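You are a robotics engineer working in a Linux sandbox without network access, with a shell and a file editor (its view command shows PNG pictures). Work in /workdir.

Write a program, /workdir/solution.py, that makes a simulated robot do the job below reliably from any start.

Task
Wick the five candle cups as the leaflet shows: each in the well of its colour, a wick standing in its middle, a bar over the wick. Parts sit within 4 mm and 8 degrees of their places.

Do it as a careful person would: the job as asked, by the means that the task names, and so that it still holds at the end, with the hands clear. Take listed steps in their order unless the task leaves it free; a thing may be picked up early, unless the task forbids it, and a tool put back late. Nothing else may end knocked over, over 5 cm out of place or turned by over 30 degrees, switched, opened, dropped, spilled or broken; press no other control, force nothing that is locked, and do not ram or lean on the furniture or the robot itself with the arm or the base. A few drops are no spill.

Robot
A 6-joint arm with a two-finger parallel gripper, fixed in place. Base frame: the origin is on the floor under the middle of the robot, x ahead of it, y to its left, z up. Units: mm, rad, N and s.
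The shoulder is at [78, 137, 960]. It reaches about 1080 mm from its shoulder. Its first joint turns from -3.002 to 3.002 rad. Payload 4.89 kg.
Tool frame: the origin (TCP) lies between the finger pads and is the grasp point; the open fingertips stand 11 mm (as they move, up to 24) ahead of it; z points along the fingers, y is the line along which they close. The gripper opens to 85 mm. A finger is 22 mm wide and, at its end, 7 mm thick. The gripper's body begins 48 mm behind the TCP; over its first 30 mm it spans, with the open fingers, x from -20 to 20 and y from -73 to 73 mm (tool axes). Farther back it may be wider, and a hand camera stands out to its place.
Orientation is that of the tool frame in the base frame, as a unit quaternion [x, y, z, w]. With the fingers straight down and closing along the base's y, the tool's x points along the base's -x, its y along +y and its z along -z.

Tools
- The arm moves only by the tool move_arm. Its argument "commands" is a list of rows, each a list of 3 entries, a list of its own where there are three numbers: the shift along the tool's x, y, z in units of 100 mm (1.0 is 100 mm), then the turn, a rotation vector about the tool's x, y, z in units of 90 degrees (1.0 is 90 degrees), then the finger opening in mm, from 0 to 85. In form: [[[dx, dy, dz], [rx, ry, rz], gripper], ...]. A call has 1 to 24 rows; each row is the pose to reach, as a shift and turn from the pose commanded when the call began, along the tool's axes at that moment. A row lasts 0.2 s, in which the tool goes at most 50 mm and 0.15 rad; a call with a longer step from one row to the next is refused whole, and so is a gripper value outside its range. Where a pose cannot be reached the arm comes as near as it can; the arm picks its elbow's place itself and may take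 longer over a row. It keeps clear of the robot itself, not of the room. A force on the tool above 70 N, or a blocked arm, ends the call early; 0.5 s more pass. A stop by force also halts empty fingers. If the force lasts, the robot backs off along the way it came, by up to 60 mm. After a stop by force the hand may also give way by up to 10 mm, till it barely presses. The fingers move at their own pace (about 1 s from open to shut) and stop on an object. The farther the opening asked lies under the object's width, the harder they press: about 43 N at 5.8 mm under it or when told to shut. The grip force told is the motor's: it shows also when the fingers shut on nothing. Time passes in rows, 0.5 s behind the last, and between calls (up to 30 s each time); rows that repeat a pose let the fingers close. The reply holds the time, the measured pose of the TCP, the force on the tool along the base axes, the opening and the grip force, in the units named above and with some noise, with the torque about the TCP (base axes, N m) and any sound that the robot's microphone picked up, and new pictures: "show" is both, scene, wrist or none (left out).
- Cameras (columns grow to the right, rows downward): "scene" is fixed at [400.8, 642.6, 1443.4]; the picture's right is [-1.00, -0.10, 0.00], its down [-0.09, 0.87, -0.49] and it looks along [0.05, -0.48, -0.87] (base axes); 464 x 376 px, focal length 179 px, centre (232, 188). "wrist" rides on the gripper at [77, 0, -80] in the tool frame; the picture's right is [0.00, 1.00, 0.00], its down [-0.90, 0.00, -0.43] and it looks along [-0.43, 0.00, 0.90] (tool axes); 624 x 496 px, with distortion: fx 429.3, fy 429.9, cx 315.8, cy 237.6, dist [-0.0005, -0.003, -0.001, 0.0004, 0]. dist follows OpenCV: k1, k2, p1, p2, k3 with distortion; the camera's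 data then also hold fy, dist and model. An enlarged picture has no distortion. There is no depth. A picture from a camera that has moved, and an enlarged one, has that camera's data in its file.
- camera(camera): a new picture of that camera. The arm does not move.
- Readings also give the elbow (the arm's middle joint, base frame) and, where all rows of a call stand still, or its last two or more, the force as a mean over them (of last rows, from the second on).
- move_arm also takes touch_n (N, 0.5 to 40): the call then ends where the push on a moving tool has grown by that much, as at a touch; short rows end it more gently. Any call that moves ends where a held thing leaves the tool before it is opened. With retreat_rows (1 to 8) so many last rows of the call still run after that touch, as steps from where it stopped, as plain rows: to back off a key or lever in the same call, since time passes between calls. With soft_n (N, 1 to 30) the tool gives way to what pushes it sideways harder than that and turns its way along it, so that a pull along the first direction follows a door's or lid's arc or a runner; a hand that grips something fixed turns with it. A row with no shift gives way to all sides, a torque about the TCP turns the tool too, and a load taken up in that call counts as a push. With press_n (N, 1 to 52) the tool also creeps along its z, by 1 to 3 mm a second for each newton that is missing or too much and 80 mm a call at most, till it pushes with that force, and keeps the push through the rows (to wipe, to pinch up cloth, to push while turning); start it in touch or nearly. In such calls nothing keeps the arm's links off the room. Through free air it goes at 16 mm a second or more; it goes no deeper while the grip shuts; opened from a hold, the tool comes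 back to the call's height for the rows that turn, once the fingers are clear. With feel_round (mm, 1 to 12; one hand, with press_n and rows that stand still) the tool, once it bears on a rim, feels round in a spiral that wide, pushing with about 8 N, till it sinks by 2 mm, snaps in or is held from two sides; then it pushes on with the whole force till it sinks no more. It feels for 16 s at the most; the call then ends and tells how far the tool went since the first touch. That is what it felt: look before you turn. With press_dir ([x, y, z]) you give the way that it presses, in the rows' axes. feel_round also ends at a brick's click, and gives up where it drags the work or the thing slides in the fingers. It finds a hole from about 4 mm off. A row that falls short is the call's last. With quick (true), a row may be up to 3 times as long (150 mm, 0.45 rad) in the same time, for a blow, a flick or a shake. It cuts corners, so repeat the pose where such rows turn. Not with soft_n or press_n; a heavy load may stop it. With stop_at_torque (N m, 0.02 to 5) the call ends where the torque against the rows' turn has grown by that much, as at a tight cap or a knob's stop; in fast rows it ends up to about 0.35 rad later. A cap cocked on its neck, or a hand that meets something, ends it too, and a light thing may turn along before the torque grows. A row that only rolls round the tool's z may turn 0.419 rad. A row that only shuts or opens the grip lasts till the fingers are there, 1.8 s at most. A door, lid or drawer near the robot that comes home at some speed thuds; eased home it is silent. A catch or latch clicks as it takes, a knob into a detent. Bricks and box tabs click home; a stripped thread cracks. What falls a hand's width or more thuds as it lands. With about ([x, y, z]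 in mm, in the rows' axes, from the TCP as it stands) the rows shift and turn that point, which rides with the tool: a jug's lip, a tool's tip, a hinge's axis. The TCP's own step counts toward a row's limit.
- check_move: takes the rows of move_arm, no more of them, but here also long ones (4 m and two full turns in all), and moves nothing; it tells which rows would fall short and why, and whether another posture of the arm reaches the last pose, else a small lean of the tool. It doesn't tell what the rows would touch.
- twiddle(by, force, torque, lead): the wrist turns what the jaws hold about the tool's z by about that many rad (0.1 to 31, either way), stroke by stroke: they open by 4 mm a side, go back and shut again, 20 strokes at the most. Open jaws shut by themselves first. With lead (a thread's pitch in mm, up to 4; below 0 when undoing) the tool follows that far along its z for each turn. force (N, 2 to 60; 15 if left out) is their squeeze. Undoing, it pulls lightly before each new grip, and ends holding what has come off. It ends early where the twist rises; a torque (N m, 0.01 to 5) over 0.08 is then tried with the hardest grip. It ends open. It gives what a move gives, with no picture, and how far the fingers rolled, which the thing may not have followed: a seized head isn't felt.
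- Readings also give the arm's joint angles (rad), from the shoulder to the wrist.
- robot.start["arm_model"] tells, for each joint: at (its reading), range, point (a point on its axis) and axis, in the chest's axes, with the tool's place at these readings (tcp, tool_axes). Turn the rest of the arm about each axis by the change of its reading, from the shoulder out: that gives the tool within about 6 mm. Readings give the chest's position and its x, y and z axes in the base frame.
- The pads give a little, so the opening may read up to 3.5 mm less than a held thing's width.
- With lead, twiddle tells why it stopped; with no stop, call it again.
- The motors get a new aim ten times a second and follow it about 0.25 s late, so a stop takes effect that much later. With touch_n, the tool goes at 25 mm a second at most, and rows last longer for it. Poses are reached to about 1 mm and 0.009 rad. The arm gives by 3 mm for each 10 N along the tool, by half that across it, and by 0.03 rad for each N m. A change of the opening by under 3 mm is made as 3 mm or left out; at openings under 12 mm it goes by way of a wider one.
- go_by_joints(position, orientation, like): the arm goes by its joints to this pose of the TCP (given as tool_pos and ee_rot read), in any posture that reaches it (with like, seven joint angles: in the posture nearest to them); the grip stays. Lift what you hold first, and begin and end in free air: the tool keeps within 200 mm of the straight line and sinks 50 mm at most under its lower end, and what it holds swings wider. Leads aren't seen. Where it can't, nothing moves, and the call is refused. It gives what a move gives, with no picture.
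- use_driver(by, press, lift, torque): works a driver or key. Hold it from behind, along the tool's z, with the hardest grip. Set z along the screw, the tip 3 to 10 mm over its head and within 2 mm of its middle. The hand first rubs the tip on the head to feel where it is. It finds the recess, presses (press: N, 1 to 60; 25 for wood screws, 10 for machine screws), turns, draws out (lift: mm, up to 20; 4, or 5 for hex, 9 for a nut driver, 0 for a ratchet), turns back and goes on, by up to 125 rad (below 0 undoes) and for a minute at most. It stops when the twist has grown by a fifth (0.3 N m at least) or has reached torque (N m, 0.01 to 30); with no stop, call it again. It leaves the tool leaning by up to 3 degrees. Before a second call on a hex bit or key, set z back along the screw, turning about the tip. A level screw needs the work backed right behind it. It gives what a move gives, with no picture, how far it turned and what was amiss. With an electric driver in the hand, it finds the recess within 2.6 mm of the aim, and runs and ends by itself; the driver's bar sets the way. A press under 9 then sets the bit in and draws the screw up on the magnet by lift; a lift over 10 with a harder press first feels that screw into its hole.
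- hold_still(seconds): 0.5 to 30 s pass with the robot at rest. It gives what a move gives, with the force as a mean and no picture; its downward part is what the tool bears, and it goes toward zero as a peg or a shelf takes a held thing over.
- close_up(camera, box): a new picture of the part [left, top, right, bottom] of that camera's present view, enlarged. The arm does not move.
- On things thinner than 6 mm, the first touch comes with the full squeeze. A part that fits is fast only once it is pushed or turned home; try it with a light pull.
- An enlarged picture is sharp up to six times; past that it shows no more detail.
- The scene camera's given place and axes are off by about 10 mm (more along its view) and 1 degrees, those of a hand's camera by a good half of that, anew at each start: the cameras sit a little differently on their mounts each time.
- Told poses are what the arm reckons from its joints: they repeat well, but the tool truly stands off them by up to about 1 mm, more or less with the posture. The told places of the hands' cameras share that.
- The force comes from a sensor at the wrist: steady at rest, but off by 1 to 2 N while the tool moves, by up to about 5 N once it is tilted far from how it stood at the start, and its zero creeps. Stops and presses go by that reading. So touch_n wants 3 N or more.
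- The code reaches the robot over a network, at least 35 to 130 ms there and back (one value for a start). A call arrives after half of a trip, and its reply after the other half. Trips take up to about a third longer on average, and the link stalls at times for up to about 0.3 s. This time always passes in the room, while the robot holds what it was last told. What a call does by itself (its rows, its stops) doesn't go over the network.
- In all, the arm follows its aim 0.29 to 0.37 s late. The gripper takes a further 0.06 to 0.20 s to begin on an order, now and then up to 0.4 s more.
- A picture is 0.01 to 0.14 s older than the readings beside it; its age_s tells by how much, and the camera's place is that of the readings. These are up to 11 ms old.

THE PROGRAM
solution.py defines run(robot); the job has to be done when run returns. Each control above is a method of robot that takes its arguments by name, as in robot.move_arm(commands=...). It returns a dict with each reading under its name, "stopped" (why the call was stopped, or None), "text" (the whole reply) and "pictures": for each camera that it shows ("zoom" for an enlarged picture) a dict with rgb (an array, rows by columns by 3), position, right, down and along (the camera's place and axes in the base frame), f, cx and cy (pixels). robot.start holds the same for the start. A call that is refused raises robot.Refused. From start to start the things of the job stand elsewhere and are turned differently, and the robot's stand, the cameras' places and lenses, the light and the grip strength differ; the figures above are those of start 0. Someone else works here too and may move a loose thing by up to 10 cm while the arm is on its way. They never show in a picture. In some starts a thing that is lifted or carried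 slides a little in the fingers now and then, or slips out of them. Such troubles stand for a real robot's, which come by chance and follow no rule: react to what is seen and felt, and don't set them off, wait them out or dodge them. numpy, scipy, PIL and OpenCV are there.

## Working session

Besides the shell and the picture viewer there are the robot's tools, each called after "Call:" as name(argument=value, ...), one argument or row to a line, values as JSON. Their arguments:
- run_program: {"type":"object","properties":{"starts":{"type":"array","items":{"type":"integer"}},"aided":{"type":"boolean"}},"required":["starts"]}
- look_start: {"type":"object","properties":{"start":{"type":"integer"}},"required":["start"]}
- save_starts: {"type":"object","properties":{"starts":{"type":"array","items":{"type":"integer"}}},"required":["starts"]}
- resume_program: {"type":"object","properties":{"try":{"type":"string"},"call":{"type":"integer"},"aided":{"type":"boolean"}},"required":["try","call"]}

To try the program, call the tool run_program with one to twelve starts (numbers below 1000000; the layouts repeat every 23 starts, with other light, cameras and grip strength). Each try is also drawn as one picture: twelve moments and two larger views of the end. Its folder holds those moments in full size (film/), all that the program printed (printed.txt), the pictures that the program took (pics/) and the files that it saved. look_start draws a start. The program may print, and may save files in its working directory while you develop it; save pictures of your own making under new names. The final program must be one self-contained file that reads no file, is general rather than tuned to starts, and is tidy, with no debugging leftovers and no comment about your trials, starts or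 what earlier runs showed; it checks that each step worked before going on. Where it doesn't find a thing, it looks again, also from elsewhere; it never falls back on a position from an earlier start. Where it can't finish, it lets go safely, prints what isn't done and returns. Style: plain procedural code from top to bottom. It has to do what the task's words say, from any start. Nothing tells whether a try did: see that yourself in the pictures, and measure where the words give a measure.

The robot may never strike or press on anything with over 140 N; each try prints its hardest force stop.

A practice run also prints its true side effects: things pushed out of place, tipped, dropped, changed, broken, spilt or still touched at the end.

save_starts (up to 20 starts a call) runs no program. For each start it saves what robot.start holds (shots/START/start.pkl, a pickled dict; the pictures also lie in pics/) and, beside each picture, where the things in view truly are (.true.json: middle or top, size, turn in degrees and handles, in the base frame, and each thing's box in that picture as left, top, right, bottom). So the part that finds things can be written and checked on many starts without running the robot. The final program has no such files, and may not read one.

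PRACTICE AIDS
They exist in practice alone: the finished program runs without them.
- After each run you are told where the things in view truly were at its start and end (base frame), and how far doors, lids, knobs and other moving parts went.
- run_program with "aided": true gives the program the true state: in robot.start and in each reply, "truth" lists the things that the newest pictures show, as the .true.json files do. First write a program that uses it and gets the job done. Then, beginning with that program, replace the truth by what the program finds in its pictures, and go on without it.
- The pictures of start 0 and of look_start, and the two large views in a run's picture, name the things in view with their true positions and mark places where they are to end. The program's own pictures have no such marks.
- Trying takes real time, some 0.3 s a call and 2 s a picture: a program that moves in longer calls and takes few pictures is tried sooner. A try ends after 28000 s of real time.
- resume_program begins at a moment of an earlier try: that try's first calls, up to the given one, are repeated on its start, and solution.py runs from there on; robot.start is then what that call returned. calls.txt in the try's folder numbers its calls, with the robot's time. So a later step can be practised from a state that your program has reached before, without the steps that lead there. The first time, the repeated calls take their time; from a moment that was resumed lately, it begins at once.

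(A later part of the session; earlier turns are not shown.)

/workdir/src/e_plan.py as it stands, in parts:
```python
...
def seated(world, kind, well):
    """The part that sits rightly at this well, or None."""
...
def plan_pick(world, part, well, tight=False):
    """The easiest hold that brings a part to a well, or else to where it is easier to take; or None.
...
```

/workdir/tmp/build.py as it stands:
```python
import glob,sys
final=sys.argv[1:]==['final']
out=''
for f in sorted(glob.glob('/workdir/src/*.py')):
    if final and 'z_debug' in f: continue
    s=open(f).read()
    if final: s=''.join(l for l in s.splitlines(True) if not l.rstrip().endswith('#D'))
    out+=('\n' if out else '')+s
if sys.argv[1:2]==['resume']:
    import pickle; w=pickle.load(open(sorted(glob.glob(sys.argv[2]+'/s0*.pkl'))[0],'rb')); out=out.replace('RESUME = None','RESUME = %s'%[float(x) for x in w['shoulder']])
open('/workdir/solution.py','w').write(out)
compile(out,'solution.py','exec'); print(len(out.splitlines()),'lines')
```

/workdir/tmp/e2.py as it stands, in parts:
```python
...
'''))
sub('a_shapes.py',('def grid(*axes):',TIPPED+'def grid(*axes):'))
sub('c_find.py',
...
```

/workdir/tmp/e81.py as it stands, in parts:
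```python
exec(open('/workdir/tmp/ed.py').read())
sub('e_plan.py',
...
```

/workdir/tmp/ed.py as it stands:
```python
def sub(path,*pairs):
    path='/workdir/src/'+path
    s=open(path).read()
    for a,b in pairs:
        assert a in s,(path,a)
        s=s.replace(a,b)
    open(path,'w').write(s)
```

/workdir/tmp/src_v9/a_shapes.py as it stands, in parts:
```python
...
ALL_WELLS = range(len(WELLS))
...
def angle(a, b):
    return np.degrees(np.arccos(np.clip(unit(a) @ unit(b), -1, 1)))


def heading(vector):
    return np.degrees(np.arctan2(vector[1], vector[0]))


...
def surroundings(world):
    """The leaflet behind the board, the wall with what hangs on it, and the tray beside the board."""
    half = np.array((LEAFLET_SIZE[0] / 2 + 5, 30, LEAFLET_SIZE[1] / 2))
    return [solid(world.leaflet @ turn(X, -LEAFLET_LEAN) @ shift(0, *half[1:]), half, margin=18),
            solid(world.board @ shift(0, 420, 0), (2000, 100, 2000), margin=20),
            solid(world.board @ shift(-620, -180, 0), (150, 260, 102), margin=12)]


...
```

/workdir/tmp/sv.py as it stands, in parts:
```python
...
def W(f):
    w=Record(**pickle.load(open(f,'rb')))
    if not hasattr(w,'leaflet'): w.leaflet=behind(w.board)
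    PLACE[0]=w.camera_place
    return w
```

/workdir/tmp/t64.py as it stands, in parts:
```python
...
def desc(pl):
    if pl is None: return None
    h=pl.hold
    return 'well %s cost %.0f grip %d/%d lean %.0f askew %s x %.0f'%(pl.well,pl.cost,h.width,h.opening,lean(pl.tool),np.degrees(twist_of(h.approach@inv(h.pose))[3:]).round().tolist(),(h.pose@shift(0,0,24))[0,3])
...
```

```bash
cd /workdir; cat > tmp/e83.py <<'E'
exec(open('/workdir/tmp/ed.py').read())
sub('a_shapes.py',("half, margin=18)","half, margin=15)"))
E
python tmp/e83.py; cat > tmp/t84.py <<'E'
exec(open('/workdir/tmp/t64.py').read().split("if __name__")[0])
for run in sorted(glob.glob('/workdir/runs/0[23]*_start*')):
    if int(run.split('start')[1])%23: continue
    for f in sorted(glob.glob(run+'/s0*.pkl')):
        w=W(f)
        if not all(seated(w,'wick',k) for k in ALL_WELLS): continue
        for p in w.parts:
            if p.kind=='bar' and abs(p.pose[0,3]-642)<8 and p.pose[1,3]>690:
                p.failed_tools=[]
                a=plan_pick(w,p,4)
                b=a or plan_pick(w,p,4,True)
                print(f[14:],p.pose[:3,3],'tilt %.0f'%angle(p.pose[:3,2],Z),'' if a else 'TIGHT',desc(b),b and round(heading(b.tool[:3,0])))
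E
python tmp/t84.py
```

```text
023_start0/s0161.pkl [638.4 711.6 754.7] tilt 18  well None cost 61 grip 16/25 lean 3 askew [15.0, 0.0, -0.0] x 22 5
023_start0/s0171.pkl [638.7 709.9 754.2] tilt 0  well None cost 72 grip 16/25 lean 15 askew [0.0, 0.0, 0.0] x -30 5
023_start0/s0174.pkl [638.8 709.8 754.2] tilt 0  well None cost 72 grip 16/25 lean 15 askew [0.0, 0.0, 0.0] x -30 5
023_start0/s0184.pkl [638.8 709.8 754. ] tilt 0  well None cost 72 grip 16/25 lean 15 askew [0.0, 0.0, 0.0] x -30 5
023_start0/s0212.pkl [638.6 709.6 754.6] tilt 0  well 4 cost 40 grip 16/25 lean 0 askew [0.0, 0.0, 0.0] x -22 -175
025_start69/s0135.pkl [640.  711.7 752.5] tilt 18  well None cost 57 grip 16/25 lean 4 askew [15.0, 0.0, -0.0] x 16 5
025_start92/s0152.pkl [639.  710.9 755.3] tilt 18  well None cost 53 grip 16/25 lean 3 askew [15.0, 0.0, -0.0] x 16 5
025_start92/s0162.pkl [639.1 708.8 754.8] tilt 0  well 4 cost 42 grip 16/25 lean 0 askew [0.0, 0.0, 0.0] x 22 5
025_start92/s0174.pkl [639.5 709.3 754.6] tilt 0  well 4 cost 45 grip 16/25 lean 0 askew [0.0, 0.0, 0.0] x 22 5
025_start92/s0192.pkl [639.  708.4 755.8] tilt 0  well 4 cost 38 grip 16/25 lean 0 askew [0.0, 0.0, 0.0] x 22 5
025_start92/s0225.pkl [639.6 709.4 754.5] tilt 1  well 4 cost 46 grip 16/25 lean 1 askew [0.0, 0.0, 0.0] x 22 5
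026_start138/s0130.pkl [639.2 710.5 755.6] tilt 18  well None cost 61 grip 16/25 lean 3 askew [15.0, 0.0, -0.0] x 22 5
026_start138/s0162.pkl [647.8 697.7 755.5] tilt 0  well 4 cost 52 grip 16/34 lean 0 askew [0.0, 0.0, 0.0] x 30 0
031_start161/s0271.pkl [637.6 709.8 755.1] tilt 0  well 4 cost 39 grip 16/25 lean 0 askew [0.0, 0.0, 0.0] x -22 -174
031_start161/s0283.pkl [637.9 709.8 754.6] tilt 0  well 4 cost 41 grip 16/25 lean 0 askew [0.0, 0.0, 0.0] x 22 5
031_start161/s0304.pkl [638.  709.9 754.5] tilt 0  well 4 cost 42 grip 16/25 lean 0 askew [0.0, 0.0, 0.0] x 22 5
031_start161/s0317.pkl [638.  709.9 754.5] tilt 0  well 4 cost 42 grip 16/25 lean 0 askew [0.0, 0.0, 0.0] x 22 5
031_start161/s0327.pkl [646.6 699.  754.5] tilt 0  well 4 cost 52 grip 16/34 lean 0 askew [0.0, 0.0, 0.0] x 30 0
032_start184/s0145.pkl [640.4 710.9 754.1] tilt 18  well None cost 55 grip 16/25 lean 3 askew [15.0, 0.0, -0.0] x 16 5
032_start184/s0158.pkl [641.2 710.2 753. ] tilt 0  well None cost 76 grip 16/25 lean 15 askew [0.0, 0.0, 0.0] x -30 5
032_start184/s0175.pkl [641.2 710.2 753. ] tilt 0  well None cost 76 grip 16/25 lean 15 askew [0.0, 0.0, 0.0] x -30 5
032_start184/s0178.pkl [641.2 710.2 753. ] tilt 0  well None cost 76 grip 16/25 lean 15 askew [0.0, 0.0, 0.0] x -30 5
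032_start184/s0187.pkl [640.  708.5 755.1] tilt 0  well 4 cost 40 grip 16/25 lean 0 askew [0.0, 0.0, 0.0] x 22 5
032_start184/s0225.pkl [640.  708.5 755.1] tilt 0  well 4 cost 40 grip 16/25 lean 0 askew [0.0, 0.0, 0.0] x 22 5
032_start184/s0228.pkl [640.  708.5 755.1] tilt 0  well 4 cost 40 grip 16/25 lean 0 askew [0.0, 0.0, 0.0] x 22 5
032_start184/s0248.pkl [642.2 698.9 754.7] tilt 0  well 4 cost 19 grip 16/34 lean 0 askew [0.0, 0.0, 0.0] x 22 1
032_start184/s0257.pkl [641.6 701.8 755.2] tilt 0  well 4 cost 28 grip 16/25 lean 0 askew [0.0, 0.0, 0.0] x 16 -7
032_start184/s0266.pkl [641.6 706.  755.1] tilt 0 TIGHT well 4 cost 25 grip 16/34 lean 15 askew [0.0, -0.0, 0.0] x 22 164
```

```bash
cd /workdir; python tmp/build.py
```

```text
1979 lines
```

Call:
run_program(
  starts=[207,230,253,276,204,217,214,216,206,221,213,203],
)

```text
start 207: the program ran to its end; ended at 527 s after 226 calls; force stops 0; side effects: none; picture: runs/033_start207/film.png
truly, at the start (base frame, mm): pouring jig middle [405.0, 684.0, 762.0], turned 0.0 degrees; candle cup middle [72.0, 578.0, 776.0], turned -108.0 degrees; tabbed wick middle [518.0, 384.0, 780.0], turned 133.0 degrees; centring bar middle [654.0, 581.0, 763.0], turned 0.0 degrees; candle cup middle [94.0, 417.0, 773.0], turned -155.0 degrees; tabbed wick middle [645.0, 457.0, 789.0], turned 0.0 degrees; centring bar middle [755.0, 570.0, 763.0], turned 0.0 degrees; candle cup middle [210.0, 570.0, 776.0], turned 0.0 degrees; tabbed wick middle [720.0, 461.0, 789.0], turned -4.0 degrees; centring bar middle [639.0, 709.0, 755.0], turned 5.0 degrees; candle cup middle [318.0, 415.0, 772.0], turned 144.0 degrees; tabbed wick middle [604.0, 503.0, 789.0], turned -145.0 degrees; centring bar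 middle [764.0, 715.0, 753.0], turned -106.0 degrees; candle cup middle [449.0, 454.0, 776.0], turned -80.0 degrees; tabbed wick middle [675.0, 512.0, 789.0], turned 0.0 degrees; centring bar middle [655.0, 670.0, 763.0], turned 0.0 degrees
truly, at the end (base frame, mm): pouring jig middle [405.0, 684.0, 762.0], turned 0.0 degrees; candle cup middle [261.0, 692.0, 790.0], turned -118.0 degrees; tabbed wick middle [548.0, 693.0, 809.0], turned -148.0 degrees; centring bar middle [334.0, 691.0, 820.0], turned 91.0 degrees; candle cup middle [333.0, 691.0, 790.0], turned 166.0 degrees; tabbed wick middle [405.0, 693.0, 809.0], turned 20.0 degrees; centring bar middle [478.0, 691.0, 820.0], turned 90.0 degrees; candle cup middle [405.0, 692.0, 790.0], turned -40.0 degrees; tabbed wick middle [477.0, 692.0, 809.0], turned 30.0 degrees; centring bar middle [404.0, 692.0, 820.0], turned 90.0 degrees; candle cup middle [477.0, 692.0, 790.0], turned 123.0 degrees; tabbed wick middle [261.0, 692.0, 809.0], turned -114.0 degrees; centring bar middle [549.0, 692.0, 820.0], turned -90.0 degrees; candle cup middle [549.0, 692.0, 790.0], turned -105.0 degrees; tabbed wick middle [334.0, 692.0, 809.0], turned 30.0 degrees; centring bar middle [261.0, 692.0, 820.0], turned 90.0 degrees
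Looking again: a cup isn't where it was
Looking again: stopped in row 4: the held thing left the tool; the commanded pose is now the measured one
end t=527 undone []

start 230: the program ran to its end; ended at 529 s after 223 calls; force stops 0; side effects: none; picture: runs/033_start230/film.png
truly, at the start (base frame, mm): pouring jig middle [405.0, 684.0, 762.0], turned 0.0 degrees; candle cup middle [72.0, 578.0, 776.0], turned -108.0 degrees; tabbed wick middle [518.0, 384.0, 780.0], turned 133.0 degrees; centring bar middle [654.0, 581.0, 763.0], turned 0.0 degrees; candle cup middle [94.0, 417.0, 773.0], turned -155.0 degrees; tabbed wick middle [645.0, 457.0, 789.0], turned 0.0 degrees; centring bar middle [755.0, 570.0, 763.0], turned 0.0 degrees; candle cup middle [210.0, 570.0, 776.0], turned 0.0 degrees; tabbed wick middle [720.0, 461.0, 789.0], turned -4.0 degrees; centring bar middle [639.0, 709.0, 755.0], turned 5.0 degrees; candle cup middle [318.0, 415.0, 772.0], turned 144.0 degrees; tabbed wick middle [604.0, 503.0, 789.0], turned -145.0 degrees; centring bar middle [764.0, 715.0, 753.0], turned -106.0 degrees; candle cup middle [449.0, 454.0, 776.0], turned -80.0 degrees; tabbed wick middle [675.0, 512.0, 789.0], turned 0.0 degrees; centring bar middle [655.0, 670.0, 763.0], turned 0.0 degrees
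truly, at the end (base frame, mm): pouring jig middle [405.0, 684.0, 762.0], turned 0.0 degrees; candle cup middle [261.0, 692.0, 790.0], turned -119.0 degrees; tabbed wick middle [547.0, 693.0, 809.0], turned -145.0 degrees; centring bar middle [334.0, 693.0, 820.0], turned 90.0 degrees; candle cup middle [334.0, 693.0, 790.0], turned 165.0 degrees; tabbed wick middle [406.0, 693.0, 809.0], turned 20.0 degrees; centring bar middle [405.0, 692.0, 820.0], turned 90.0 degrees; candle cup middle [405.0, 692.0, 790.0], turned -40.0 degrees; tabbed wick middle [477.0, 694.0, 809.0], turned 28.0 degrees; centring bar middle [548.0, 693.0, 820.0], turned -90.0 degrees; candle cup middle [477.0, 693.0, 790.0], turned 126.0 degrees; tabbed wick middle [261.0, 692.0, 809.0], turned -88.0 degrees; centring bar middle [477.0, 694.0, 820.0], turned -90.0 degrees; candle cup middle [548.0, 692.0, 790.0], turned -99.0 degrees; tabbed wick middle [334.0, 693.0, 809.0], turned 30.0 degrees; centring bar middle [261.0, 691.0, 820.0], turned 90.0 degrees
Looking again: stopped in row 4: the held thing left the tool; the commanded pose is now the measured one
Looking again: stopped in row 5: the held thing left the tool; the commanded pose is now the measured one
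end t=529 undone []

start 253: the program ran to its end; ended at 467 s after 194 calls; force stops 0; side effects: none; picture: runs/033_start253/film.png
truly, at the start (base frame, mm): pouring jig middle [405.0, 684.0, 762.0], turned 0.0 degrees; candle cup middle [72.0, 578.0, 776.0], turned -108.0 degrees; tabbed wick middle [518.0, 384.0, 780.0], turned 133.0 degrees; centring bar middle [654.0, 581.0, 763.0], turned 0.0 degrees; candle cup middle [94.0, 417.0, 773.0], turned -155.0 degrees; tabbed wick middle [645.0, 457.0, 789.0], turned 0.0 degrees; centring bar middle [755.0, 570.0, 763.0], turned 0.0 degrees; candle cup middle [210.0, 570.0, 776.0], turned 0.0 degrees; tabbed wick middle [720.0, 461.0, 789.0], turned -4.0 degrees; centring bar middle [639.0, 709.0, 755.0], turned 5.0 degrees; candle cup middle [318.0, 415.0, 772.0], turned 144.0 degrees; tabbed wick middle [604.0, 503.0, 789.0], turned -145.0 degrees; centring bar middle [764.0, 715.0, 753.0], turned -106.0 degrees; candle cup middle [449.0, 454.0, 776.0], turned -80.0 degrees; tabbed wick middle [675.0, 512.0, 789.0], turned 0.0 degrees; centring bar middle [655.0, 670.0, 763.0], turned 0.0 degrees
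truly, at the end (base frame, mm): pouring jig middle [405.0, 684.0, 762.0], turned 0.0 degrees; candle cup middle [261.0, 691.0, 790.0], turned -119.0 degrees; tabbed wick middle [547.0, 693.0, 809.0], turned -147.0 degrees; centring bar middle [332.0, 692.0, 820.0], turned 90.0 degrees; candle cup middle [333.0, 692.0, 790.0], turned 164.0 degrees; tabbed wick middle [404.0, 692.0, 809.0], turned 20.0 degrees; centring bar middle [477.0, 691.0, 820.0], turned 90.0 degrees; candle cup middle [405.0, 691.0, 790.0], turned -40.0 degrees; tabbed wick middle [477.0, 692.0, 809.0], turned 30.0 degrees; centring bar middle [404.0, 691.0, 820.0], turned 90.0 degrees; candle cup middle [477.0, 692.0, 790.0], turned 123.0 degrees; tabbed wick middle [260.0, 691.0, 809.0], turned -115.0 degrees; centring bar middle [548.0, 694.0, 820.0], turned -90.0 degrees; candle cup middle [548.0, 692.0, 790.0], turned -100.0 degrees; tabbed wick middle [332.0, 692.0, 809.0], turned 30.0 degrees; centring bar middle [260.0, 691.0, 820.0], turned -91.0 degrees
end t=467 undone []

start 276: the program ran to its end; ended at 592 s after 256 calls; force stops 0; side effects: none; picture: runs/033_start276/film.png
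truly, at the start (base frame, mm): pouring jig middle [405.0, 684.0, 762.0], turned 0.0 degrees; candle cup middle [72.0, 578.0, 776.0], turned -108.0 degrees; tabbed wick middle [518.0, 384.0, 780.0], turned 133.0 degrees; centring bar middle [654.0, 581.0, 763.0], turned 0.0 degrees; candle cup middle [94.0, 417.0, 773.0], turned -155.0 degrees; tabbed wick middle [645.0, 457.0, 789.0], turned 0.0 degrees; centring bar middle [755.0, 570.0, 763.0], turned 0.0 degrees; candle cup middle [210.0, 570.0, 776.0], turned 0.0 degrees; centring bar middle [639.0, 709.0, 755.0], turned 5.0 degrees; candle cup middle [318.0, 415.0, 772.0], turned 144.0 degrees; tabbed wick middle [604.0, 503.0, 789.0], turned -145.0 degrees; centring bar middle [764.0, 715.0, 753.0], turned -106.0 degrees; candle cup middle [449.0, 454.0, 776.0], turned -80.0 degrees; tabbed wick middle [675.0, 512.0, 789.0], turned 0.0 degrees; centring bar middle [655.0, 670.0, 763.0], turned 0.0 degrees; blue t-shirt middle [-172.0, 360.0, 777.0], its own corners (two of the hem, then the upper outer ends) [[-130.0, 342.0, 748.0], [-196.0, 347.0, 747.0], [-263.0, 343.0, 747.0], [-117.0, 404.0, 747.0]], the middle of its top edge [-211.0, 371.0, 782.0], 20% lying open
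truly, at the end (base frame, mm): pouring jig middle [405.0, 684.0, 762.0], turned 0.0 degrees; candle cup middle [261.0, 691.0, 790.0], turned -118.0 degrees; tabbed wick middle [548.0, 693.0, 809.0], turned -148.0 degrees; centring bar middle [334.0, 692.0, 820.0], turned 90.0 degrees; candle cup middle [333.0, 693.0, 790.0], turned 153.0 degrees; tabbed wick middle [405.0, 692.0, 809.0], turned 20.0 degrees; centring bar middle [476.0, 692.0, 820.0], turned 90.0 degrees; candle cup middle [405.0, 691.0, 790.0], turned -10.0 degrees; tabbed wick middle [477.0, 693.0, 809.0], turned 28.0 degrees; centring bar middle [406.0, 692.0, 820.0], turned -90.0 degrees; candle cup middle [477.0, 693.0, 790.0], turned 123.0 degrees; tabbed wick middle [260.0, 691.0, 809.0], turned -114.0 degrees; centring bar middle [548.0, 693.0, 820.0], turned -90.0 degrees; candle cup middle [548.0, 693.0, 790.0], turned -100.0 degrees; tabbed wick middle [333.0, 693.0, 809.0], turned 30.0 degrees; centring bar middle [260.0, 692.0, 820.0], turned 90.0 degrees
Looking again: a cup isn't where it was
Leaving out a view: the arm falls short
Leaving out a view: the arm falls short
Looking again: a cup isn't where it was
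Leaving out a view: the arm falls short
Leaving out a view: the arm falls short
Looking again: a cup isn't where it was
Leaving out a view: the arm falls short
Leaving out a view: the arm falls short
Looking again: a cup isn't where it was
Leaving out a view: the arm falls short
Leaving out a view: the arm falls short
Looking again: the arm falls short
Leaving out a view: the arm falls short
Leaving out a view: the arm falls short
Looking again: the arm falls short
Leaving out a view: the arm falls short
Leaving out a view: the arm falls short
Looking again: the arm falls short
Leaving out a view: the arm falls short
Leaving out a view: the arm falls short
end t=592 undone []

start 204: the program ran to its end; ended at 526 s after 223 calls; force stops 0; side effects: none; picture: runs/033_start204/film.png
truly, at the start (base frame, mm): pouring jig middle [405.0, 684.0, 762.0], turned 0.0 degrees; candle cup middle [44.0, 420.0, 773.0], turned -130.0 degrees; tabbed wick middle [572.0, 378.0, 746.0], turned -4.0 degrees; centring bar middle [655.0, 570.0, 763.0], turned 0.0 degrees; candle cup middle [126.0, 523.0, 776.0], turned -173.0 degrees; tabbed wick middle [645.0, 457.0, 789.0], turned 0.0 degrees; centring bar middle [755.0, 570.0, 763.0], turned 0.0 degrees; candle cup middle [46.0, 639.0, 776.0], turned -100.0 degrees; centring bar middle [685.0, 607.0, 761.0], turned 17.0 degrees; candle cup middle [45.0, 544.0, 776.0], turned 121.0 degrees; tabbed wick middle [615.0, 512.0, 789.0], turned 0.0 degrees; candle cup middle [380.0, 514.0, 776.0], turned -59.0 degrees; tabbed wick middle [675.0, 512.0, 789.0], turned 0.0 degrees; candle board middle [405.0, 585.0, 750.0], turned 0.0 degrees; candle leaflet middle [405.0, 845.0, 873.0], turned 0.0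 degrees
truly, at the end (base frame, mm): pouring jig middle [405.0, 684.0, 762.0], turned 0.0 degrees; candle cup middle [262.0, 691.0, 790.0], turned -129.0 degrees; tabbed wick middle [548.0, 691.0, 809.0], turned -93.0 degrees; centring bar middle [262.0, 692.0, 820.0], turned 90.0 degrees; candle cup middle [333.0, 693.0, 790.0], turned 139.0 degrees; tabbed wick middle [404.0, 691.0, 809.0], turned 19.0 degrees; centring bar middle [404.0, 690.0, 820.0], turned 89.0 degrees; candle cup middle [405.0, 691.0, 790.0], turned -156.0 degrees; tabbed wick middle [477.0, 693.0, 809.0], turned 34.0 degrees; centring bar middle [333.0, 693.0, 820.0], turned 93.0 degrees; candle cup middle [477.0, 692.0, 790.0], turned 61.0 degrees; tabbed wick middle [261.0, 692.0, 809.0], turned 30.0 degrees; centring bar middle [549.0, 692.0, 820.0], turned -90.0 degrees; candle cup middle [549.0, 691.0, 790.0], turned -89.0 degrees; tabbed wick middle [332.0, 694.0, 809.0], turned 32.0 degrees; centring bar middle [478.0, 693.0, 820.0], turned 90.0 degrees
truly, parts that move: small shipping carton left bottom flap turns from 90 (shut) to 0 (open) degrees: 0 at the start, 0 to 0 on the way, 0 at the end; small shipping carton back bottom flap turns from 90 (shut) to 0 (open) degrees: 0 at the start, 0 to 0 on the way, 0 at the end; small shipping carton front bottom flap turns from 90 (shut) to 0 (open) degrees: 0 at the start, 0 to 0 on the way, 0 at the end
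Looking again: stopped in row 4: the held thing left the tool; the commanded pose is now the measured one
Looking again: stopped in row 4: the held thing left the tool; the commanded pose is now the measured one
end t=526 undone []

start 217: the program ran to its end; ended at 459 s after 192 calls; force stops 0; side effects: none; picture: runs/033_start217/film.png
truly, at the start (base frame, mm): pouring jig middle [355.0, 734.0, 762.0], turned 0.0 degrees; candle cup middle [4.0, 622.0, 776.0], turned 171.0 degrees; tabbed wick middle [512.0, 494.0, 789.0], turned 57.0 degrees; centring bar middle [605.0, 620.0, 763.0], turned 0.0 degrees; candle cup middle [359.0, 567.0, 776.0], turned -60.0 degrees; tabbed wick middle [595.0, 507.0, 789.0], turned 0.0 degrees; centring bar middle [705.0, 620.0, 763.0], turned 0.0 degrees; candle cup middle [278.0, 557.0, 776.0], turned 75.0 degrees; tabbed wick middle [655.0, 507.0, 789.0], turned 0.0 degrees; centring bar middle [678.0, 793.0, 751.0], turned 114.0 degrees; candle cup middle [42.0, 516.0, 776.0], turned -154.0 degrees; candle cup middle [149.0, 496.0, 776.0], turned 72.0 degrees; centring bar middle [637.0, 696.0, 761.0], turned -28.0 degrees
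truly, at the end (base frame, mm): pouring jig middle [355.0, 734.0, 762.0], turned 0.0 degrees; candle cup middle [212.0, 741.0, 790.0], turned 161.0 degrees; tabbed wick middle [284.0, 742.0, 809.0], turned 85.0 degrees; centring bar middle [211.0, 742.0, 820.0], turned 90.0 degrees; candle cup middle [284.0, 741.0, 790.0], turned -2.0 degrees; tabbed wick middle [427.0, 742.0, 809.0], turned 60.0 degrees; centring bar middle [355.0, 742.0, 820.0], turned 90.0 degrees; candle cup middle [355.0, 742.0, 790.0], turned 45.0 degrees; tabbed wick middle [499.0, 743.0, 809.0], turned 100.0 degrees; centring bar middle [428.0, 743.0, 820.0], turned 89.0 degrees; candle cup middle [427.0, 742.0, 790.0], turned 146.0 degrees; tabbed wick middle [211.0, 742.0, 809.0], turned 29.0 degrees; centring bar middle [500.0, 743.0, 820.0], turned -91.0 degrees; candle cup middle [499.0, 742.0, 790.0], turned 32.0 degrees; tabbed wick middle [355.0, 742.0, 809.0], turned 30.0 degrees; centring bar middle [283.0, 741.0, 820.0], turned -92.0 degrees
end t=459 undone []

start 214: the program ran to its end; ended at 495 s after 206 calls; force stops 0; side effects: none; picture: runs/033_start214/film.png
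truly, at the start (base frame, mm): pouring jig middle [355.0, 684.0, 762.0], turned 0.0 degrees; candle cup middle [46.0, 613.0, 776.0], turned 3.0 degrees; tabbed wick middle [476.0, 378.0, 746.0], turned 23.0 degrees; centring bar middle [605.0, 570.0, 763.0], turned 0.0 degrees; candle cup middle [280.0, 480.0, 776.0], turned -27.0 degrees; tabbed wick middle [595.0, 457.0, 789.0], turned 0.0 degrees; candle cup middle [214.0, 582.0, 776.0], turned 95.0 degrees; tabbed wick middle [655.0, 457.0, 789.0], turned 0.0 degrees; centring bar middle [646.0, 745.0, 751.0], turned -63.0 degrees; candle cup middle [33.0, 463.0, 776.0], turned -60.0 degrees; candle cup middle [134.0, 444.0, 776.0], turned 98.0 degrees; tabbed wick middle [625.0, 512.0, 789.0], turned 0.0 degrees
truly, at the end (base frame, mm): pouring jig middle [355.0, 684.0, 762.0], turned 0.0 degrees; candle cup middle [212.0, 692.0, 790.0], turned -6.0 degrees; tabbed wick middle [500.0, 692.0, 809.0], turned 107.0 degrees; centring bar middle [212.0, 693.0, 820.0], turned 90.0 degrees; candle cup middle [284.0, 692.0, 790.0], turned 25.0 degrees; tabbed wick middle [355.0, 693.0, 809.0], turned 55.0 degrees; centring bar middle [355.0, 692.0, 820.0], turned 90.0 degrees; candle cup middle [355.0, 692.0, 790.0], turned 55.0 degrees; tabbed wick middle [428.0, 693.0, 809.0], turned -9.0 degrees; centring bar middle [428.0, 693.0, 820.0], turned -90.0 degrees; candle cup middle [428.0, 692.0, 790.0], turned -120.0 degrees; tabbed wick middle [212.0, 692.0, 809.0], turned 40.0 degrees; centring bar middle [500.0, 691.0, 820.0], turned -90.0 degrees; candle cup middle [500.0, 692.0, 790.0], turned 57.0 degrees; tabbed wick middle [284.0, 693.0, 809.0], turned 30.0 degrees; centring bar middle [284.0, 692.0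, 820.0], turned 90.0 degrees
Looking again: a cup isn't where it was
end t=495 undone []

start 216: the program ran to its end; ended at 628 s after 248 calls; force stops 0; side effects: none; picture: runs/033_start216/film.png
truly, at the start (base frame, mm): pouring jig middle [205.0, 684.0, 762.0], turned 0.0 degrees; candle cup middle [-9.0, 568.0, 776.0], turned 88.0 degrees; tabbed wick middle [376.0, 374.0, 780.0], turned 42.0 degrees; centring bar middle [455.0, 570.0, 763.0], turned 0.0 degrees; candle cup middle [142.0, 485.0, 776.0], turned -156.0 degrees; tabbed wick middle [445.0, 457.0, 789.0], turned 0.0 degrees; centring bar middle [555.0, 570.0, 763.0], turned 0.0 degrees; candle cup middle [-102.0, 437.0, 776.0], turned 81.0 degrees; tabbed wick middle [531.0, 451.0, 789.0], turned -20.0 degrees; centring bar middle [455.0, 620.0, 763.0], turned 0.0 degrees; candle cup middle [-5.0, 471.0, 776.0], turned -145.0 degrees; tabbed wick middle [415.0, 512.0, 789.0], turned 0.0 degrees; centring bar middle [582.0, 711.0, 757.0], turned 116.0 degrees; candle cup middle [-147.0, 598.0, 776.0], turned -78.0 degrees; tabbed wick middle [475.0, 512.0, 789.0], turned 0.0 degrees; centring bar middle [465.0, 733.0, 755.0], turned -12.0 degrees
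truly, at the end (base frame, mm): pouring jig middle [205.0, 684.0, 762.0], turned 0.0 degrees; candle cup middle [61.0, 692.0, 790.0], turned 88.0 degrees; tabbed wick middle [349.0, 692.0, 809.0], turned 73.0 degrees; centring bar middle [133.0, 693.0, 820.0], turned 90.0 degrees; candle cup middle [133.0, 692.0, 790.0], turned -116.0 degrees; tabbed wick middle [205.0, 693.0, 809.0], turned 30.0 degrees; centring bar middle [276.0, 693.0, 820.0], turned -90.0 degrees; candle cup middle [206.0, 693.0, 790.0], turned 90.0 degrees; tabbed wick middle [277.0, 692.0, 809.0], turned 11.0 degrees; centring bar middle [61.0, 692.0, 820.0], turned 90.0 degrees; candle cup middle [277.0, 692.0, 790.0], turned -125.0 degrees; tabbed wick middle [61.0, 693.0, 809.0], turned 40.0 degrees; centring bar middle [348.0, 691.0, 820.0], turned 90.0 degrees; candle cup middle [349.0, 691.0, 790.0], turned -155.0 degrees; tabbed wick middle [132.0, 692.0, 809.0], turned 27.0 degrees; centring bar middle [206.0, 693.0, 820.0], turned -90.0 degrees
Looking again: stopped in row 4: the held thing left the tool; the commanded pose is now the measured one
Looking again: stopped in row 5: the held thing left the tool; the commanded pose is now the measured one
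Looking again: stopped in row 4: the held thing left the tool; the commanded pose is now the measured one
end t=628 undone []

start 206: the program ran to its end; ended at 518 s after 208 calls; force stops 0; side effects: none; picture: runs/033_start206/film.png
truly, at the start (base frame, mm): pouring jig middle [391.0, 730.0, 762.0], turned 0.0 degrees; candle cup middle [5.0, 581.0, 776.0], turned -60.0 degrees; centring bar middle [640.0, 614.0, 763.0], turned 0.0 degrees; candle cup middle [366.0, 571.0, 776.0], turned 139.0 degrees; centring bar middle [740.0, 613.0, 763.0], turned 0.0 degrees; candle cup middle [186.0, 635.0, 776.0], turned -38.0 degrees; tabbed wick middle [689.0, 501.0, 789.0], turned 0.0 degrees; centring bar middle [640.0, 664.0, 763.0], turned 0.0 degrees; candle cup middle [281.0, 544.0, 776.0], turned -123.0 degrees; tabbed wick middle [599.0, 557.0, 789.0], turned 0.0 degrees; centring bar middle [740.0, 663.0, 763.0], turned 0.0 degrees; candle cup middle [26.0, 676.0, 776.0], turned -86.0 degrees; tabbed wick middle [659.0, 556.0, 789.0], turned 0.0 degrees; centring bar middle [679.0, 745.0, 757.0], turned -10.0 degrees
truly, at the end (base frame, mm): pouring jig middle [391.0, 730.0, 762.0], turned 0.0 degrees; candle cup middle [247.0, 739.0, 790.0], turned -107.0 degrees; tabbed wick middle [247.0, 739.0, 809.0], turned -99.0 degrees; centring bar middle [318.0, 738.0, 820.0], turned 90.0 degrees; candle cup middle [319.0, 738.0, 790.0], turned -172.0 degrees; tabbed wick middle [462.0, 738.0, 809.0], turned 79.0 degrees; centring bar middle [463.0, 738.0, 820.0], turned 89.0 degrees; candle cup middle [391.0, 738.0, 790.0], turned -88.0 degrees; tabbed wick middle [533.0, 737.0, 809.0], turned 120.0 degrees; centring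 bar middle [248.0, 739.0, 820.0], turned 90.0 degrees; candle cup middle [463.0, 738.0, 790.0], turned -149.0 degrees; tabbed wick middle [319.0, 739.0, 809.0], turned 26.0 degrees; centring bar middle [391.0, 738.0, 820.0], turned 90.0 degrees; candle cup middle [534.0, 737.0, 790.0], turned -147.0 degrees; tabbed wick middle [391.0, 738.0, 809.0], turned 29.0 degrees; centring bar middle [533.0, 737.0, 820.0], turned -90.0 degrees
Looking again: stopped in row 5: the held thing left the tool; the commanded pose is now the measured one
end t=518 undone []

start 221: the program ran to its end; ended at 623 s after 230 calls; force stops 0; side effects: none; picture: runs/033_start221/film.png
truly, at the start (base frame, mm): pouring jig middle [105.0, 684.0, 762.0], turned 0.0 degrees; candle cup middle [-262.0, 466.0, 776.0], turned 76.0 degrees; centring bar middle [285.0, 563.0, 755.0], turned 44.0 degrees; candle cup middle [-20.0, 466.0, 776.0], turned 157.0 degrees; tabbed wick middle [345.0, 457.0, 789.0], turned 0.0 degrees; centring bar middle [482.0, 593.0, 762.0], turned 3.0 degrees; candle cup middle [85.0, 537.0, 776.0], turned -177.0 degrees; tabbed wick middle [405.0, 457.0, 789.0], turned 0.0 degrees; centring bar middle [355.0, 620.0, 763.0], turned 0.0 degrees; candle cup middle [-176.0, 416.0, 772.0], turned 8.0 degrees; tabbed wick middle [315.0, 512.0, 789.0], turned 0.0 degrees; centring bar middle [461.0, 732.0, 752.0], turned -129.0 degrees; candle cup middle [107.0, 468.0, 776.0], turned -178.0 degrees; tabbed wick middle [375.0, 512.0, 789.0], turned 0.0 degrees; centring bar middle [341.0, 700.0, 757.0], turned -162.0 degrees
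truly, at the end (base frame, mm): pouring jig middle [105.0, 684.0, 762.0], turned 0.0 degrees; candle cup middle [-39.0, 692.0, 790.0], turned 56.0 degrees; tabbed wick middle [249.0, 692.0, 809.0], turned -115.0 degrees; centring bar middle [34.0, 691.0, 820.0], turned 90.0 degrees; candle cup middle [33.0, 691.0, 790.0], turned 177.0 degrees; tabbed wick middle [106.0, 692.0, 809.0], turned 38.0 degrees; centring bar middle [107.0, 692.0, 820.0], turned 90.0 degrees; candle cup middle [106.0, 692.0, 790.0], turned -147.0 degrees; tabbed wick middle [177.0, 693.0, 809.0], turned 29.0 degrees; centring bar middle [-39.0, 692.0, 820.0], turned 90.0 degrees; candle cup middle [177.0, 692.0, 790.0], turned 7.0 degrees; tabbed wick middle [-40.0, 693.0, 809.0], turned 40.0 degrees; centring bar middle [177.0, 692.0, 820.0], turned -90.0 degrees; candle cup middle [249.0, 692.0, 790.0], turned -153.0 degrees; tabbed wick middle [33.0, 692.0, 809.0], turned 40.0 degrees; centring bar middle [249.0, 692.0, 820.0], turned -90.0 degrees
Looking again: a bar isn't where it was
Looking again: the place for the bar isn't as it was
Looking again: the place for the bar isn't as it was
end t=623 undone []

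start 213: the program ran to its end; ended at 478 s after 200 calls; force stops 0; side effects: none; picture: runs/033_start213/film.png
truly, at the start (base frame, mm): pouring jig middle [205.0, 684.0, 762.0], turned 0.0 degrees; candle cup middle [-107.0, 520.0, 776.0], turned 86.0 degrees; tabbed wick middle [335.0, 337.0, 780.0], turned -160.0 degrees; centring bar middle [455.0, 570.0, 763.0], turned 0.0 degrees; candle cup middle [109.0, 418.0, 773.0], turned 152.0 degrees; tabbed wick middle [445.0, 457.0, 789.0], turned 0.0 degrees; centring bar middle [555.0, 570.0, 763.0], turned 0.0 degrees; candle cup middle [245.0, 469.0, 776.0], turned 173.0 degrees; tabbed wick middle [505.0, 457.0, 789.0], turned 0.0 degrees; centring bar middle [455.0, 620.0, 763.0], turned 0.0 degrees; candle cup middle [-177.0, 522.0, 776.0], turned 1.0 degrees; tabbed wick middle [415.0, 512.0, 789.0], turned 0.0 degrees; centring bar middle [616.0, 663.0, 755.0], turned -59.0 degrees; candle cup middle [126.0, 550.0, 776.0], turned 120.0 degrees; tabbed wick middle [475.0, 512.0, 789.0], turned 0.0 degrees; centring bar middle [495.0, 689.0, 757.0], turned -53.0 degrees
truly, at the end (base frame, mm): pouring jig middle [205.0, 684.0, 762.0], turned 0.0 degrees; candle cup middle [62.0, 691.0, 790.0], turned 66.0 degrees; tabbed wick middle [347.0, 693.0, 809.0], turned -130.0 degrees; centring bar middle [132.0, 693.0, 820.0], turned 90.0 degrees; candle cup middle [132.0, 693.0, 790.0], turned -160.0 degrees; tabbed wick middle [204.0, 692.0, 809.0], turned 30.0 degrees; centring bar middle [205.0, 692.0, 820.0], turned 90.0 degrees; candle cup middle [205.0, 692.0, 790.0], turned -138.0 degrees; tabbed wick middle [276.0, 692.0, 809.0], turned 30.0 degrees; centring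 bar middle [62.0, 691.0, 820.0], turned 90.0 degrees; candle cup middle [277.0, 691.0, 790.0], turned 1.0 degrees; tabbed wick middle [62.0, 692.0, 809.0], turned 40.0 degrees; centring bar middle [277.0, 691.0, 820.0], turned -90.0 degrees; candle cup middle [348.0, 692.0, 790.0], turned 70.0 degrees; tabbed wick middle [132.0, 693.0, 809.0], turned 30.0 degrees; centring bar middle [348.0, 693.0, 820.0], turned 90.0 degrees
end t=478 undone []

start 203: the program ran to its end; ended at 582 s after 234 calls; force stops 0; side effects: none; picture: runs/033_start203/film.png
truly, at the start (base frame, mm): pouring jig middle [105.0, 684.0, 762.0], turned 0.0 degrees; candle cup middle [-204.0, 600.0, 776.0], turned 97.0 degrees; tabbed wick middle [272.0, 384.0, 746.0], turned 178.0 degrees; centring bar middle [355.0, 570.0, 763.0], turned 0.0 degrees; candle cup middle [145.0, 473.0, 776.0], turned 16.0 degrees; tabbed wick middle [343.0, 466.0, 789.0], turned 173.0 degrees; centring bar middle [455.0, 570.0, 763.0], turned 0.0 degrees; candle cup middle [-283.0, 514.0, 776.0], turned -131.0 degrees; tabbed wick middle [405.0, 457.0, 789.0], turned 0.0 degrees; centring bar middle [355.0, 620.0, 763.0], turned 0.0 degrees; candle cup middle [-18.0, 567.0, 776.0], turned -88.0 degrees; tabbed wick middle [315.0, 512.0, 789.0], turned 0.0 degrees; centring bar middle [483.0, 701.0, 761.0], turned -143.0 degrees; candle cup middle [54.0, 421.0, 773.0], turned 38.0 degrees; tabbed wick middle [375.0, 512.0, 789.0], turned 0.0 degrees; centring bar middle [397.0, 680.0, 755.0], turned -80.0 degrees
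truly, at the end (base frame, mm): pouring jig middle [105.0, 684.0, 762.0], turned 0.0 degrees; candle cup middle [-40.0, 691.0, 790.0], turned 87.0 degrees; tabbed wick middle [249.0, 692.0, 809.0], turned -45.0 degrees; centring bar middle [32.0, 692.0, 820.0], turned 90.0 degrees; candle cup middle [32.0, 692.0, 790.0], turned 56.0 degrees; tabbed wick middle [105.0, 692.0, 809.0], turned -147.0 degrees; centring bar middle [104.0, 691.0, 820.0], turned 90.0 degrees; candle cup middle [105.0, 691.0, 790.0], turned -142.0 degrees; tabbed wick middle [177.0, 693.0, 809.0], turned 30.0 degrees; centring bar middle [-40.0, 691.0, 820.0], turned 90.0 degrees; candle cup middle [177.0, 692.0, 790.0], turned -68.0 degrees; tabbed wick middle [-40.0, 692.0, 809.0], turned 41.0 degrees; centring bar middle [248.0, 691.0, 820.0], turned -90.0 degrees; candle cup middle [249.0, 692.0, 790.0], turned -11.0 degrees; tabbed wick middle [32.0, 692.0, 809.0], turned 40.0 degrees; centring bar middle [178.0, 693.0, 820.0], turned 91.0 degrees
end t=582 undone []
```

```bash
cd /workdir; head -c 5000 runs/033_start276/log.txt | cut -c1-420 | head -50; echo ....; grep -v ' stock \|parts:\|in cup\|   well\|mouth vote' runs/033_start276/log.txt | cut -c1-170 | sed -n 1,75p
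```

```text
  16    45s jig [403.9 683.9 774. ] 0.02130435226486723 board [403.7 585.4 748.9] -0.007238984536792696 mount [ 6.1 -3.8  6.4] leaflet [ -0.4 162.7  -4.2]
  16    45s      mouth vote 1.73 of 5
  16    45s      mouth vote 2.28 of 5
  16    45s      mouth vote 2.20 of 5
  16    45s      mouth vote 2.32 of 5
  16    45s      mouth vote 2.23 of 5
  16    45s      mouth vote 1.82 of 5
  16    45s parts: c1(93,417,772 t14 0.78) c2(208,569,776 t0 0.76) c0(70,577,776 t0 0.75) c4(448,454,776 t0 0.75) c3(317,414,771 t13 0.75) w(719,461,788 t0 0.79) w(644,456,788 t0 0.76) w(674,511,788 t0 0.76) w(602,503,788 t0 0.75) w(517,383,779 t0 0.70) b(653,670,762 t0 0.76) b(652,581,762 t0 0.73) b(637,709,754 t0 0.71) b(753,570,761 t0 0.69) b(762,715,752 t4 0.60)
  16    45s pick cup [ 70.9 577.6 776.4] tilt 0 -> well 0 0 cost 0 grip 52/70 lean 0 askew [0. 0. 0.]
  17    80s      mouth vote 0.43 of 1
  17    80s     pick cup mark 0.67 d [ 0.2 -0.2  0. ] rot [0. 0. 0.] 
  20    85s   grip missed 0.3 gap 52.0 force 26 None
  21    88s     hold cup mark 0.77 d [ 0.1  1.1 -1.8] rot [-0.   0.1 -0. ] 
  21    88s     jig jig mark 0.93 d [0.1 0.5 0. ] rot [0. 0. 0.] 
  23    92s   put missed -1.1 off [-0.4 -0.1] force [0.7, 0.3, -0.1] stopped in row 2: the force on the tool 
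  26    97s      mouth vote 0.45 of 1
  26    97s     left cup mark 0.83 d [-0.4 -0.9  0. ] rot [ 0. -0.  0.] 
  26    97s pick cup [ 93.4 417.1 772.6] tilt 14 -> well 1 1 cost 2 grip 52/70 lean 14 askew [0. 0. 0.]
  27   100s      mouth vote 0.45 of 1
  27   100s     pick cup mark 0.06 d [1.3 3.6 0. ] rot [ 1.2 -0.3  0. ] 
  27   100s TROUBLE [ 92.7 411.4 840.6] a cup isn't where it was
  29   101s SHORT rm can: row 7 (row 7: the arm would meet the robot's body; short by 18.0 mm and 0.105 rad) [56.0, 376.4, 965.6]
  29   104s   LAG 34.5 3.8
  32   107s SHORT rm can: row 7 (row 7: the arm would meet the robot's body; short by 6.0 mm and 0.07 rad) [126.9, 363.7, 996.5]
  32   109s   LAG 11.6 2.4
  33   110s pick cup [209.  569.8 776.4] tilt 0 -> well 2 2 cost 0 grip 52/70 lean 0 askew [0. 0. 0.]
  34   113s      mouth vote 0.43 of 1
  34   113s     pick cup mark 0.68 d [ 0.2 -0.   0. ] rot [0. 0. 0.] 
  37   117s   grip missed 0.1 gap 52.0 force 26 None
  38   121s     hold cup mark 0.72 d [ 0.2  1.2 -2. ] rot [-0.1  0.  -0. ] 
  38   121s     jig jig mark 0.93 d [-0.2 -0.1  0. ] rot [-0.  0.  0.] 
  40   124s   put missed -1.1 off [0.2 0.4] force [0.0, -1.2, 3.2] None
  43   129s      mouth vote 0.45 of 1
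  43   129s     left cup mark 0.79 d [ 0.1 -0.9  0. ] rot [-0.  0. -0.] 
  43   129s pick cup [317.2 414.9 771.9] tilt 13 -> well 3 3 cost 2 grip 52/70 lean 13 askew [0. 0. 0.]
  44   132s      mouth vote 0.45 of 1
  44   132s     pick cup mark 0.70 d [0.1 0.1 0.2] rot [ 0.1  0.  -0. ] 
  47   137s   grip missed 0.5 gap 50.8 force 16 None
  48   141s     hold cup mark 0.69 d [ 0.4  0.3 -1.5] rot [ 0.5  0.4 -0. ] 
  48   141s     jig jig mark 0.93 d [ 0.1  0.  -0. ] rot [0. 0. 0.] 
  50   145s   put missed -1.2 off [0.1 0.6] force [0.6, -0.1, 2.6] None
  53   149s      mouth vote 0.45 of 1
  53   149s     left cup mark 0.75 d [0.  0.1 0. ] rot [ 0.1  0.  -0. ] 
  53   149s pick cup [448.2 454.  776.4] tilt 0 -> well 4 4 cost 0 grip 52/70 lean 0 askew [0. 0. 0.]
  54   152s      mouth vote 0.43 of 1
  54   152s     pick cup mark 0.76 d [ 0.1 -0.2  0. ] rot [ 0.  0. -0.] 
  57   157s   grip missed 0.1 gap 52.0 force 26 None
  58   161s     hold cup mark 0.71 d [ 0.1  0.1 -1. ] rot [-0.  -0.1  0. ] 
  58   161s     jig jig mark 0.91 d [ 0.2 -0.2 -0. ] rot [0. 0. 0.] 
  60   164s   put missed -0.3 off [-0.1  0.5] force [-0.7, -0.8, 3.3] None
....
  16    45s jig [403.9 683.9 774. ] 0.02130435226486723 board [403.7 585.4 748.9] -0.007238984536792696 mount [ 6.1 -3.8  6.4] leaflet [ -0.4 162.7  -4.2]
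  16    45s pick cup [ 70.9 577.6 776.4] tilt 0 -> well 0 0 cost 0 grip 52/70 lean 0 askew [0. 0. 0.]
  17    80s     pick cup mark 0.67 d [ 0.2 -0.2  0. ] rot [0. 0. 0.] 
  20    85s   grip missed 0.3 gap 52.0 force 26 None
  21    88s     hold cup mark 0.77 d [ 0.1  1.1 -1.8] rot [-0.   0.1 -0. ] 
  21    88s     jig jig mark 0.93 d [0.1 0.5 0. ] rot [0. 0. 0.] 
  23    92s   put missed -1.1 off [-0.4 -0.1] force [0.7, 0.3, -0.1] stopped in row 2: the force on the tool 
  26    97s     left cup mark 0.83 d [-0.4 -0.9  0. ] rot [ 0. -0.  0.] 
  26    97s pick cup [ 93.4 417.1 772.6] tilt 14 -> well 1 1 cost 2 grip 52/70 lean 14 askew [0. 0. 0.]
  27   100s     pick cup mark 0.06 d [1.3 3.6 0. ] rot [ 1.2 -0.3  0. ] 
  27   100s TROUBLE [ 92.7 411.4 840.6] a cup isn't where it was
  29   101s SHORT rm can: row 7 (row 7: the arm would meet the robot's body; short by 18.0 mm and 0.105 rad) [56.0, 376.4, 965.6]
  29   104s   LAG 34.5 3.8
  32   107s SHORT rm can: row 7 (row 7: the arm would meet the robot's body; short by 6.0 mm and 0.07 rad) [126.9, 363.7, 996.5]
  32   109s   LAG 11.6 2.4
  33   110s pick cup [209.  569.8 776.4] tilt 0 -> well 2 2 cost 0 grip 52/70 lean 0 askew [0. 0. 0.]
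  34   113s     pick cup mark 0.68 d [ 0.2 -0.   0. ] rot [0. 0. 0.] 
  37   117s   grip missed 0.1 gap 52.0 force 26 None
  38   121s     hold cup mark 0.72 d [ 0.2  1.2 -2. ] rot [-0.1  0.  -0. ] 
  38   121s     jig jig mark 0.93 d [-0.2 -0.1  0. ] rot [-0.  0.  0.] 
  40   124s   put missed -1.1 off [0.2 0.4] force [0.0, -1.2, 3.2] None
  43   129s     left cup mark 0.79 d [ 0.1 -0.9  0. ] rot [-0.  0. -0.] 
  43   129s pick cup [317.2 414.9 771.9] tilt 13 -> well 3 3 cost 2 grip 52/70 lean 13 askew [0. 0. 0.]
  44   132s     pick cup mark 0.70 d [0.1 0.1 0.2] rot [ 0.1  0.  -0. ] 
  47   137s   grip missed 0.5 gap 50.8 force 16 None
  48   141s     hold cup mark 0.69 d [ 0.4  0.3 -1.5] rot [ 0.5  0.4 -0. ] 
  48   141s     jig jig mark 0.93 d [ 0.1  0.  -0. ] rot [0. 0. 0.] 
  50   145s   put missed -1.2 off [0.1 0.6] force [0.6, -0.1, 2.6] None
  53   149s     left cup mark 0.75 d [0.  0.1 0. ] rot [ 0.1  0.  -0. ] 
  53   149s pick cup [448.2 454.  776.4] tilt 0 -> well 4 4 cost 0 grip 52/70 lean 0 askew [0. 0. 0.]
  54   152s     pick cup mark 0.76 d [ 0.1 -0.2  0. ] rot [ 0.  0. -0.] 
  57   157s   grip missed 0.1 gap 52.0 force 26 None
  58   161s     hold cup mark 0.71 d [ 0.1  0.1 -1. ] rot [-0.  -0.1  0. ] 
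  58   161s     jig jig mark 0.91 d [ 0.2 -0.2 -0. ] rot [0. 0. 0.] 
  60   164s   put missed -0.3 off [-0.1  0.5] force [-0.7, -0.8, 3.3] None
  63   169s     left cup mark 0.77 d [-0.4  0.2  0. ] rot [0. 0. 0.] 
  63   169s pick cup [ 93.4 417.1 772.6] tilt 14 -> well 1 1 cost 2 grip 52/70 lean 14 askew [0. 0. 0.]
  64   174s     pick cup mark 0.04 d [2.9 4.  0. ] rot [-0.5  0.6 -0. ] 
  64   174s TROUBLE [100.1 407.3 843.3] a cup isn't where it was
  66   175s SHORT rm can: row 3 (row 3: the arm would meet the robot's body; short by 4.0 mm and 0.017 rad) [59.9, 376.7, 964.7]
  66   177s   LAG 36.9 4.2
  69   180s SHORT rm can: row 7 (row 7: the arm would meet the robot's body; short by 5.0 mm and 0.07 rad) [126.9, 363.9, 996.9]
  69   183s   LAG 11.8 2.1
  70   184s pick cup [ 93.4 417.1 772.6] tilt 14 -> well 1 1 cost 2 grip 52/70 lean 14 askew [0. 0. 0.]
  71   186s     pick cup mark 0.05 d [ 3.5  4.3 -0. ] rot [-0.1 -1.   0. ] 
  71   186s TROUBLE [ 88.  407.6 844.1] a cup isn't where it was
  73   187s SHORT rm can: row 9 (row 9: the arm would meet the robot's body; short by 5.0 mm and 0.052 rad) [54.2, 377.6, 963.9]
  73   190s   LAG 35.5 4.2
  76   193s SHORT rm can: row 7 (row 7: the arm would meet the robot's body; short by 5.0 mm and 0.07 rad) [127.2, 364.3, 997.9]
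  76   195s   LAG 11.7 2.4
  77   196s pick cup [ 93.4 417.1 772.6] tilt 14 -> well 1 1 cost 3 grip 52/70 lean 14 askew [0. 0. 0.]
  78   200s     pick cup mark 0.04 d [ 4.1 -1.  -0. ] rot [-2.3  1.9 -0. ] 
  78   200s TROUBLE [ 99.8 401.3 846.8] a cup isn't where it was
  80   201s SHORT rm can: row 2 (row 2: the arm would meet the robot's body; short by 13.0 mm and 0.035 rad) [70.8, 377.2, 948.9]
  80   202s   LAG 55.6 6.7
  83   206s SHORT rm can: row 7 (row 7: the arm would meet the robot's body; short by 5.0 mm and 0.07 rad) [125.9, 364.0, 997.0]
  83   208s   LAG 12.5 2.3
  84   209s pick cup [ 93.4 417.1 772.6] tilt 14 -> well 1 1 cost 3 grip 52/70 lean 14 askew [0. 0. 0.]
  85   209s SHORT rm can: row 1 (row 1: the arm would meet the robot's body; short by 24.0 mm and 0.14 rad) [126.2, 364.2, 997.3]
  85   211s   LAG 159.1 17.2
  85   211s TROUBLE [125.6 363.8 997.3] the arm falls short
  87   212s SHORT rm can: row 1 (row 1: the arm would meet the robot's body; short by 7.0 mm and 0.105 rad) [126.2, 364.2, 997.3]
  87   214s   LAG 83.9 2.3
  90   217s SHORT rm can: row 7 (row 7: the arm would meet the robot's body; short by 5.0 mm and 0.07 rad) [126.7, 364.0, 996.8]
  90   220s   LAG 12.2 2.3
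  91   221s pick cup [ 93.4 417.1 772.6] tilt 14 -> well 1 1 cost 3 grip 52/70 lean 14 askew [0. 0. 0.]
  92   221s SHORT rm can: row 1 (row 1: the arm would meet the robot's body; short by 5.0 mm and 0.087 rad) [125.8, 364.7, 995.2]
  92   222s   LAG 154.4 16.9
  92   222s TROUBLE [125.5 364.5 994.8] the arm falls short
  94   223s SHORT rm can: row 1 (row 1: the arm would meet the robot's body; short by 7.0 mm and 0.105 rad) [125.8, 364.7, 995.1]
  94   225s   LAG 83.7 2.0
  97   228s SHORT rm can: row 7 (row 7: the arm would meet the robot's body; short by 6.0 mm and 0.07 rad) [126.4, 364.0, 997.4]
  97   231s   LAG 12.7 2.4
  98   232s pick cup [ 93.4 417.1 772.6] tilt 14 -> well 1 1 cost 3 grip 52/70 lean 14 askew [0. 0. 0.]
  99   232s SHORT rm can: row 1 (row 1: the arm would meet the robot's body; short by 11.0 mm and 0.105 rad) [125.7, 364.5, 995.3]
```

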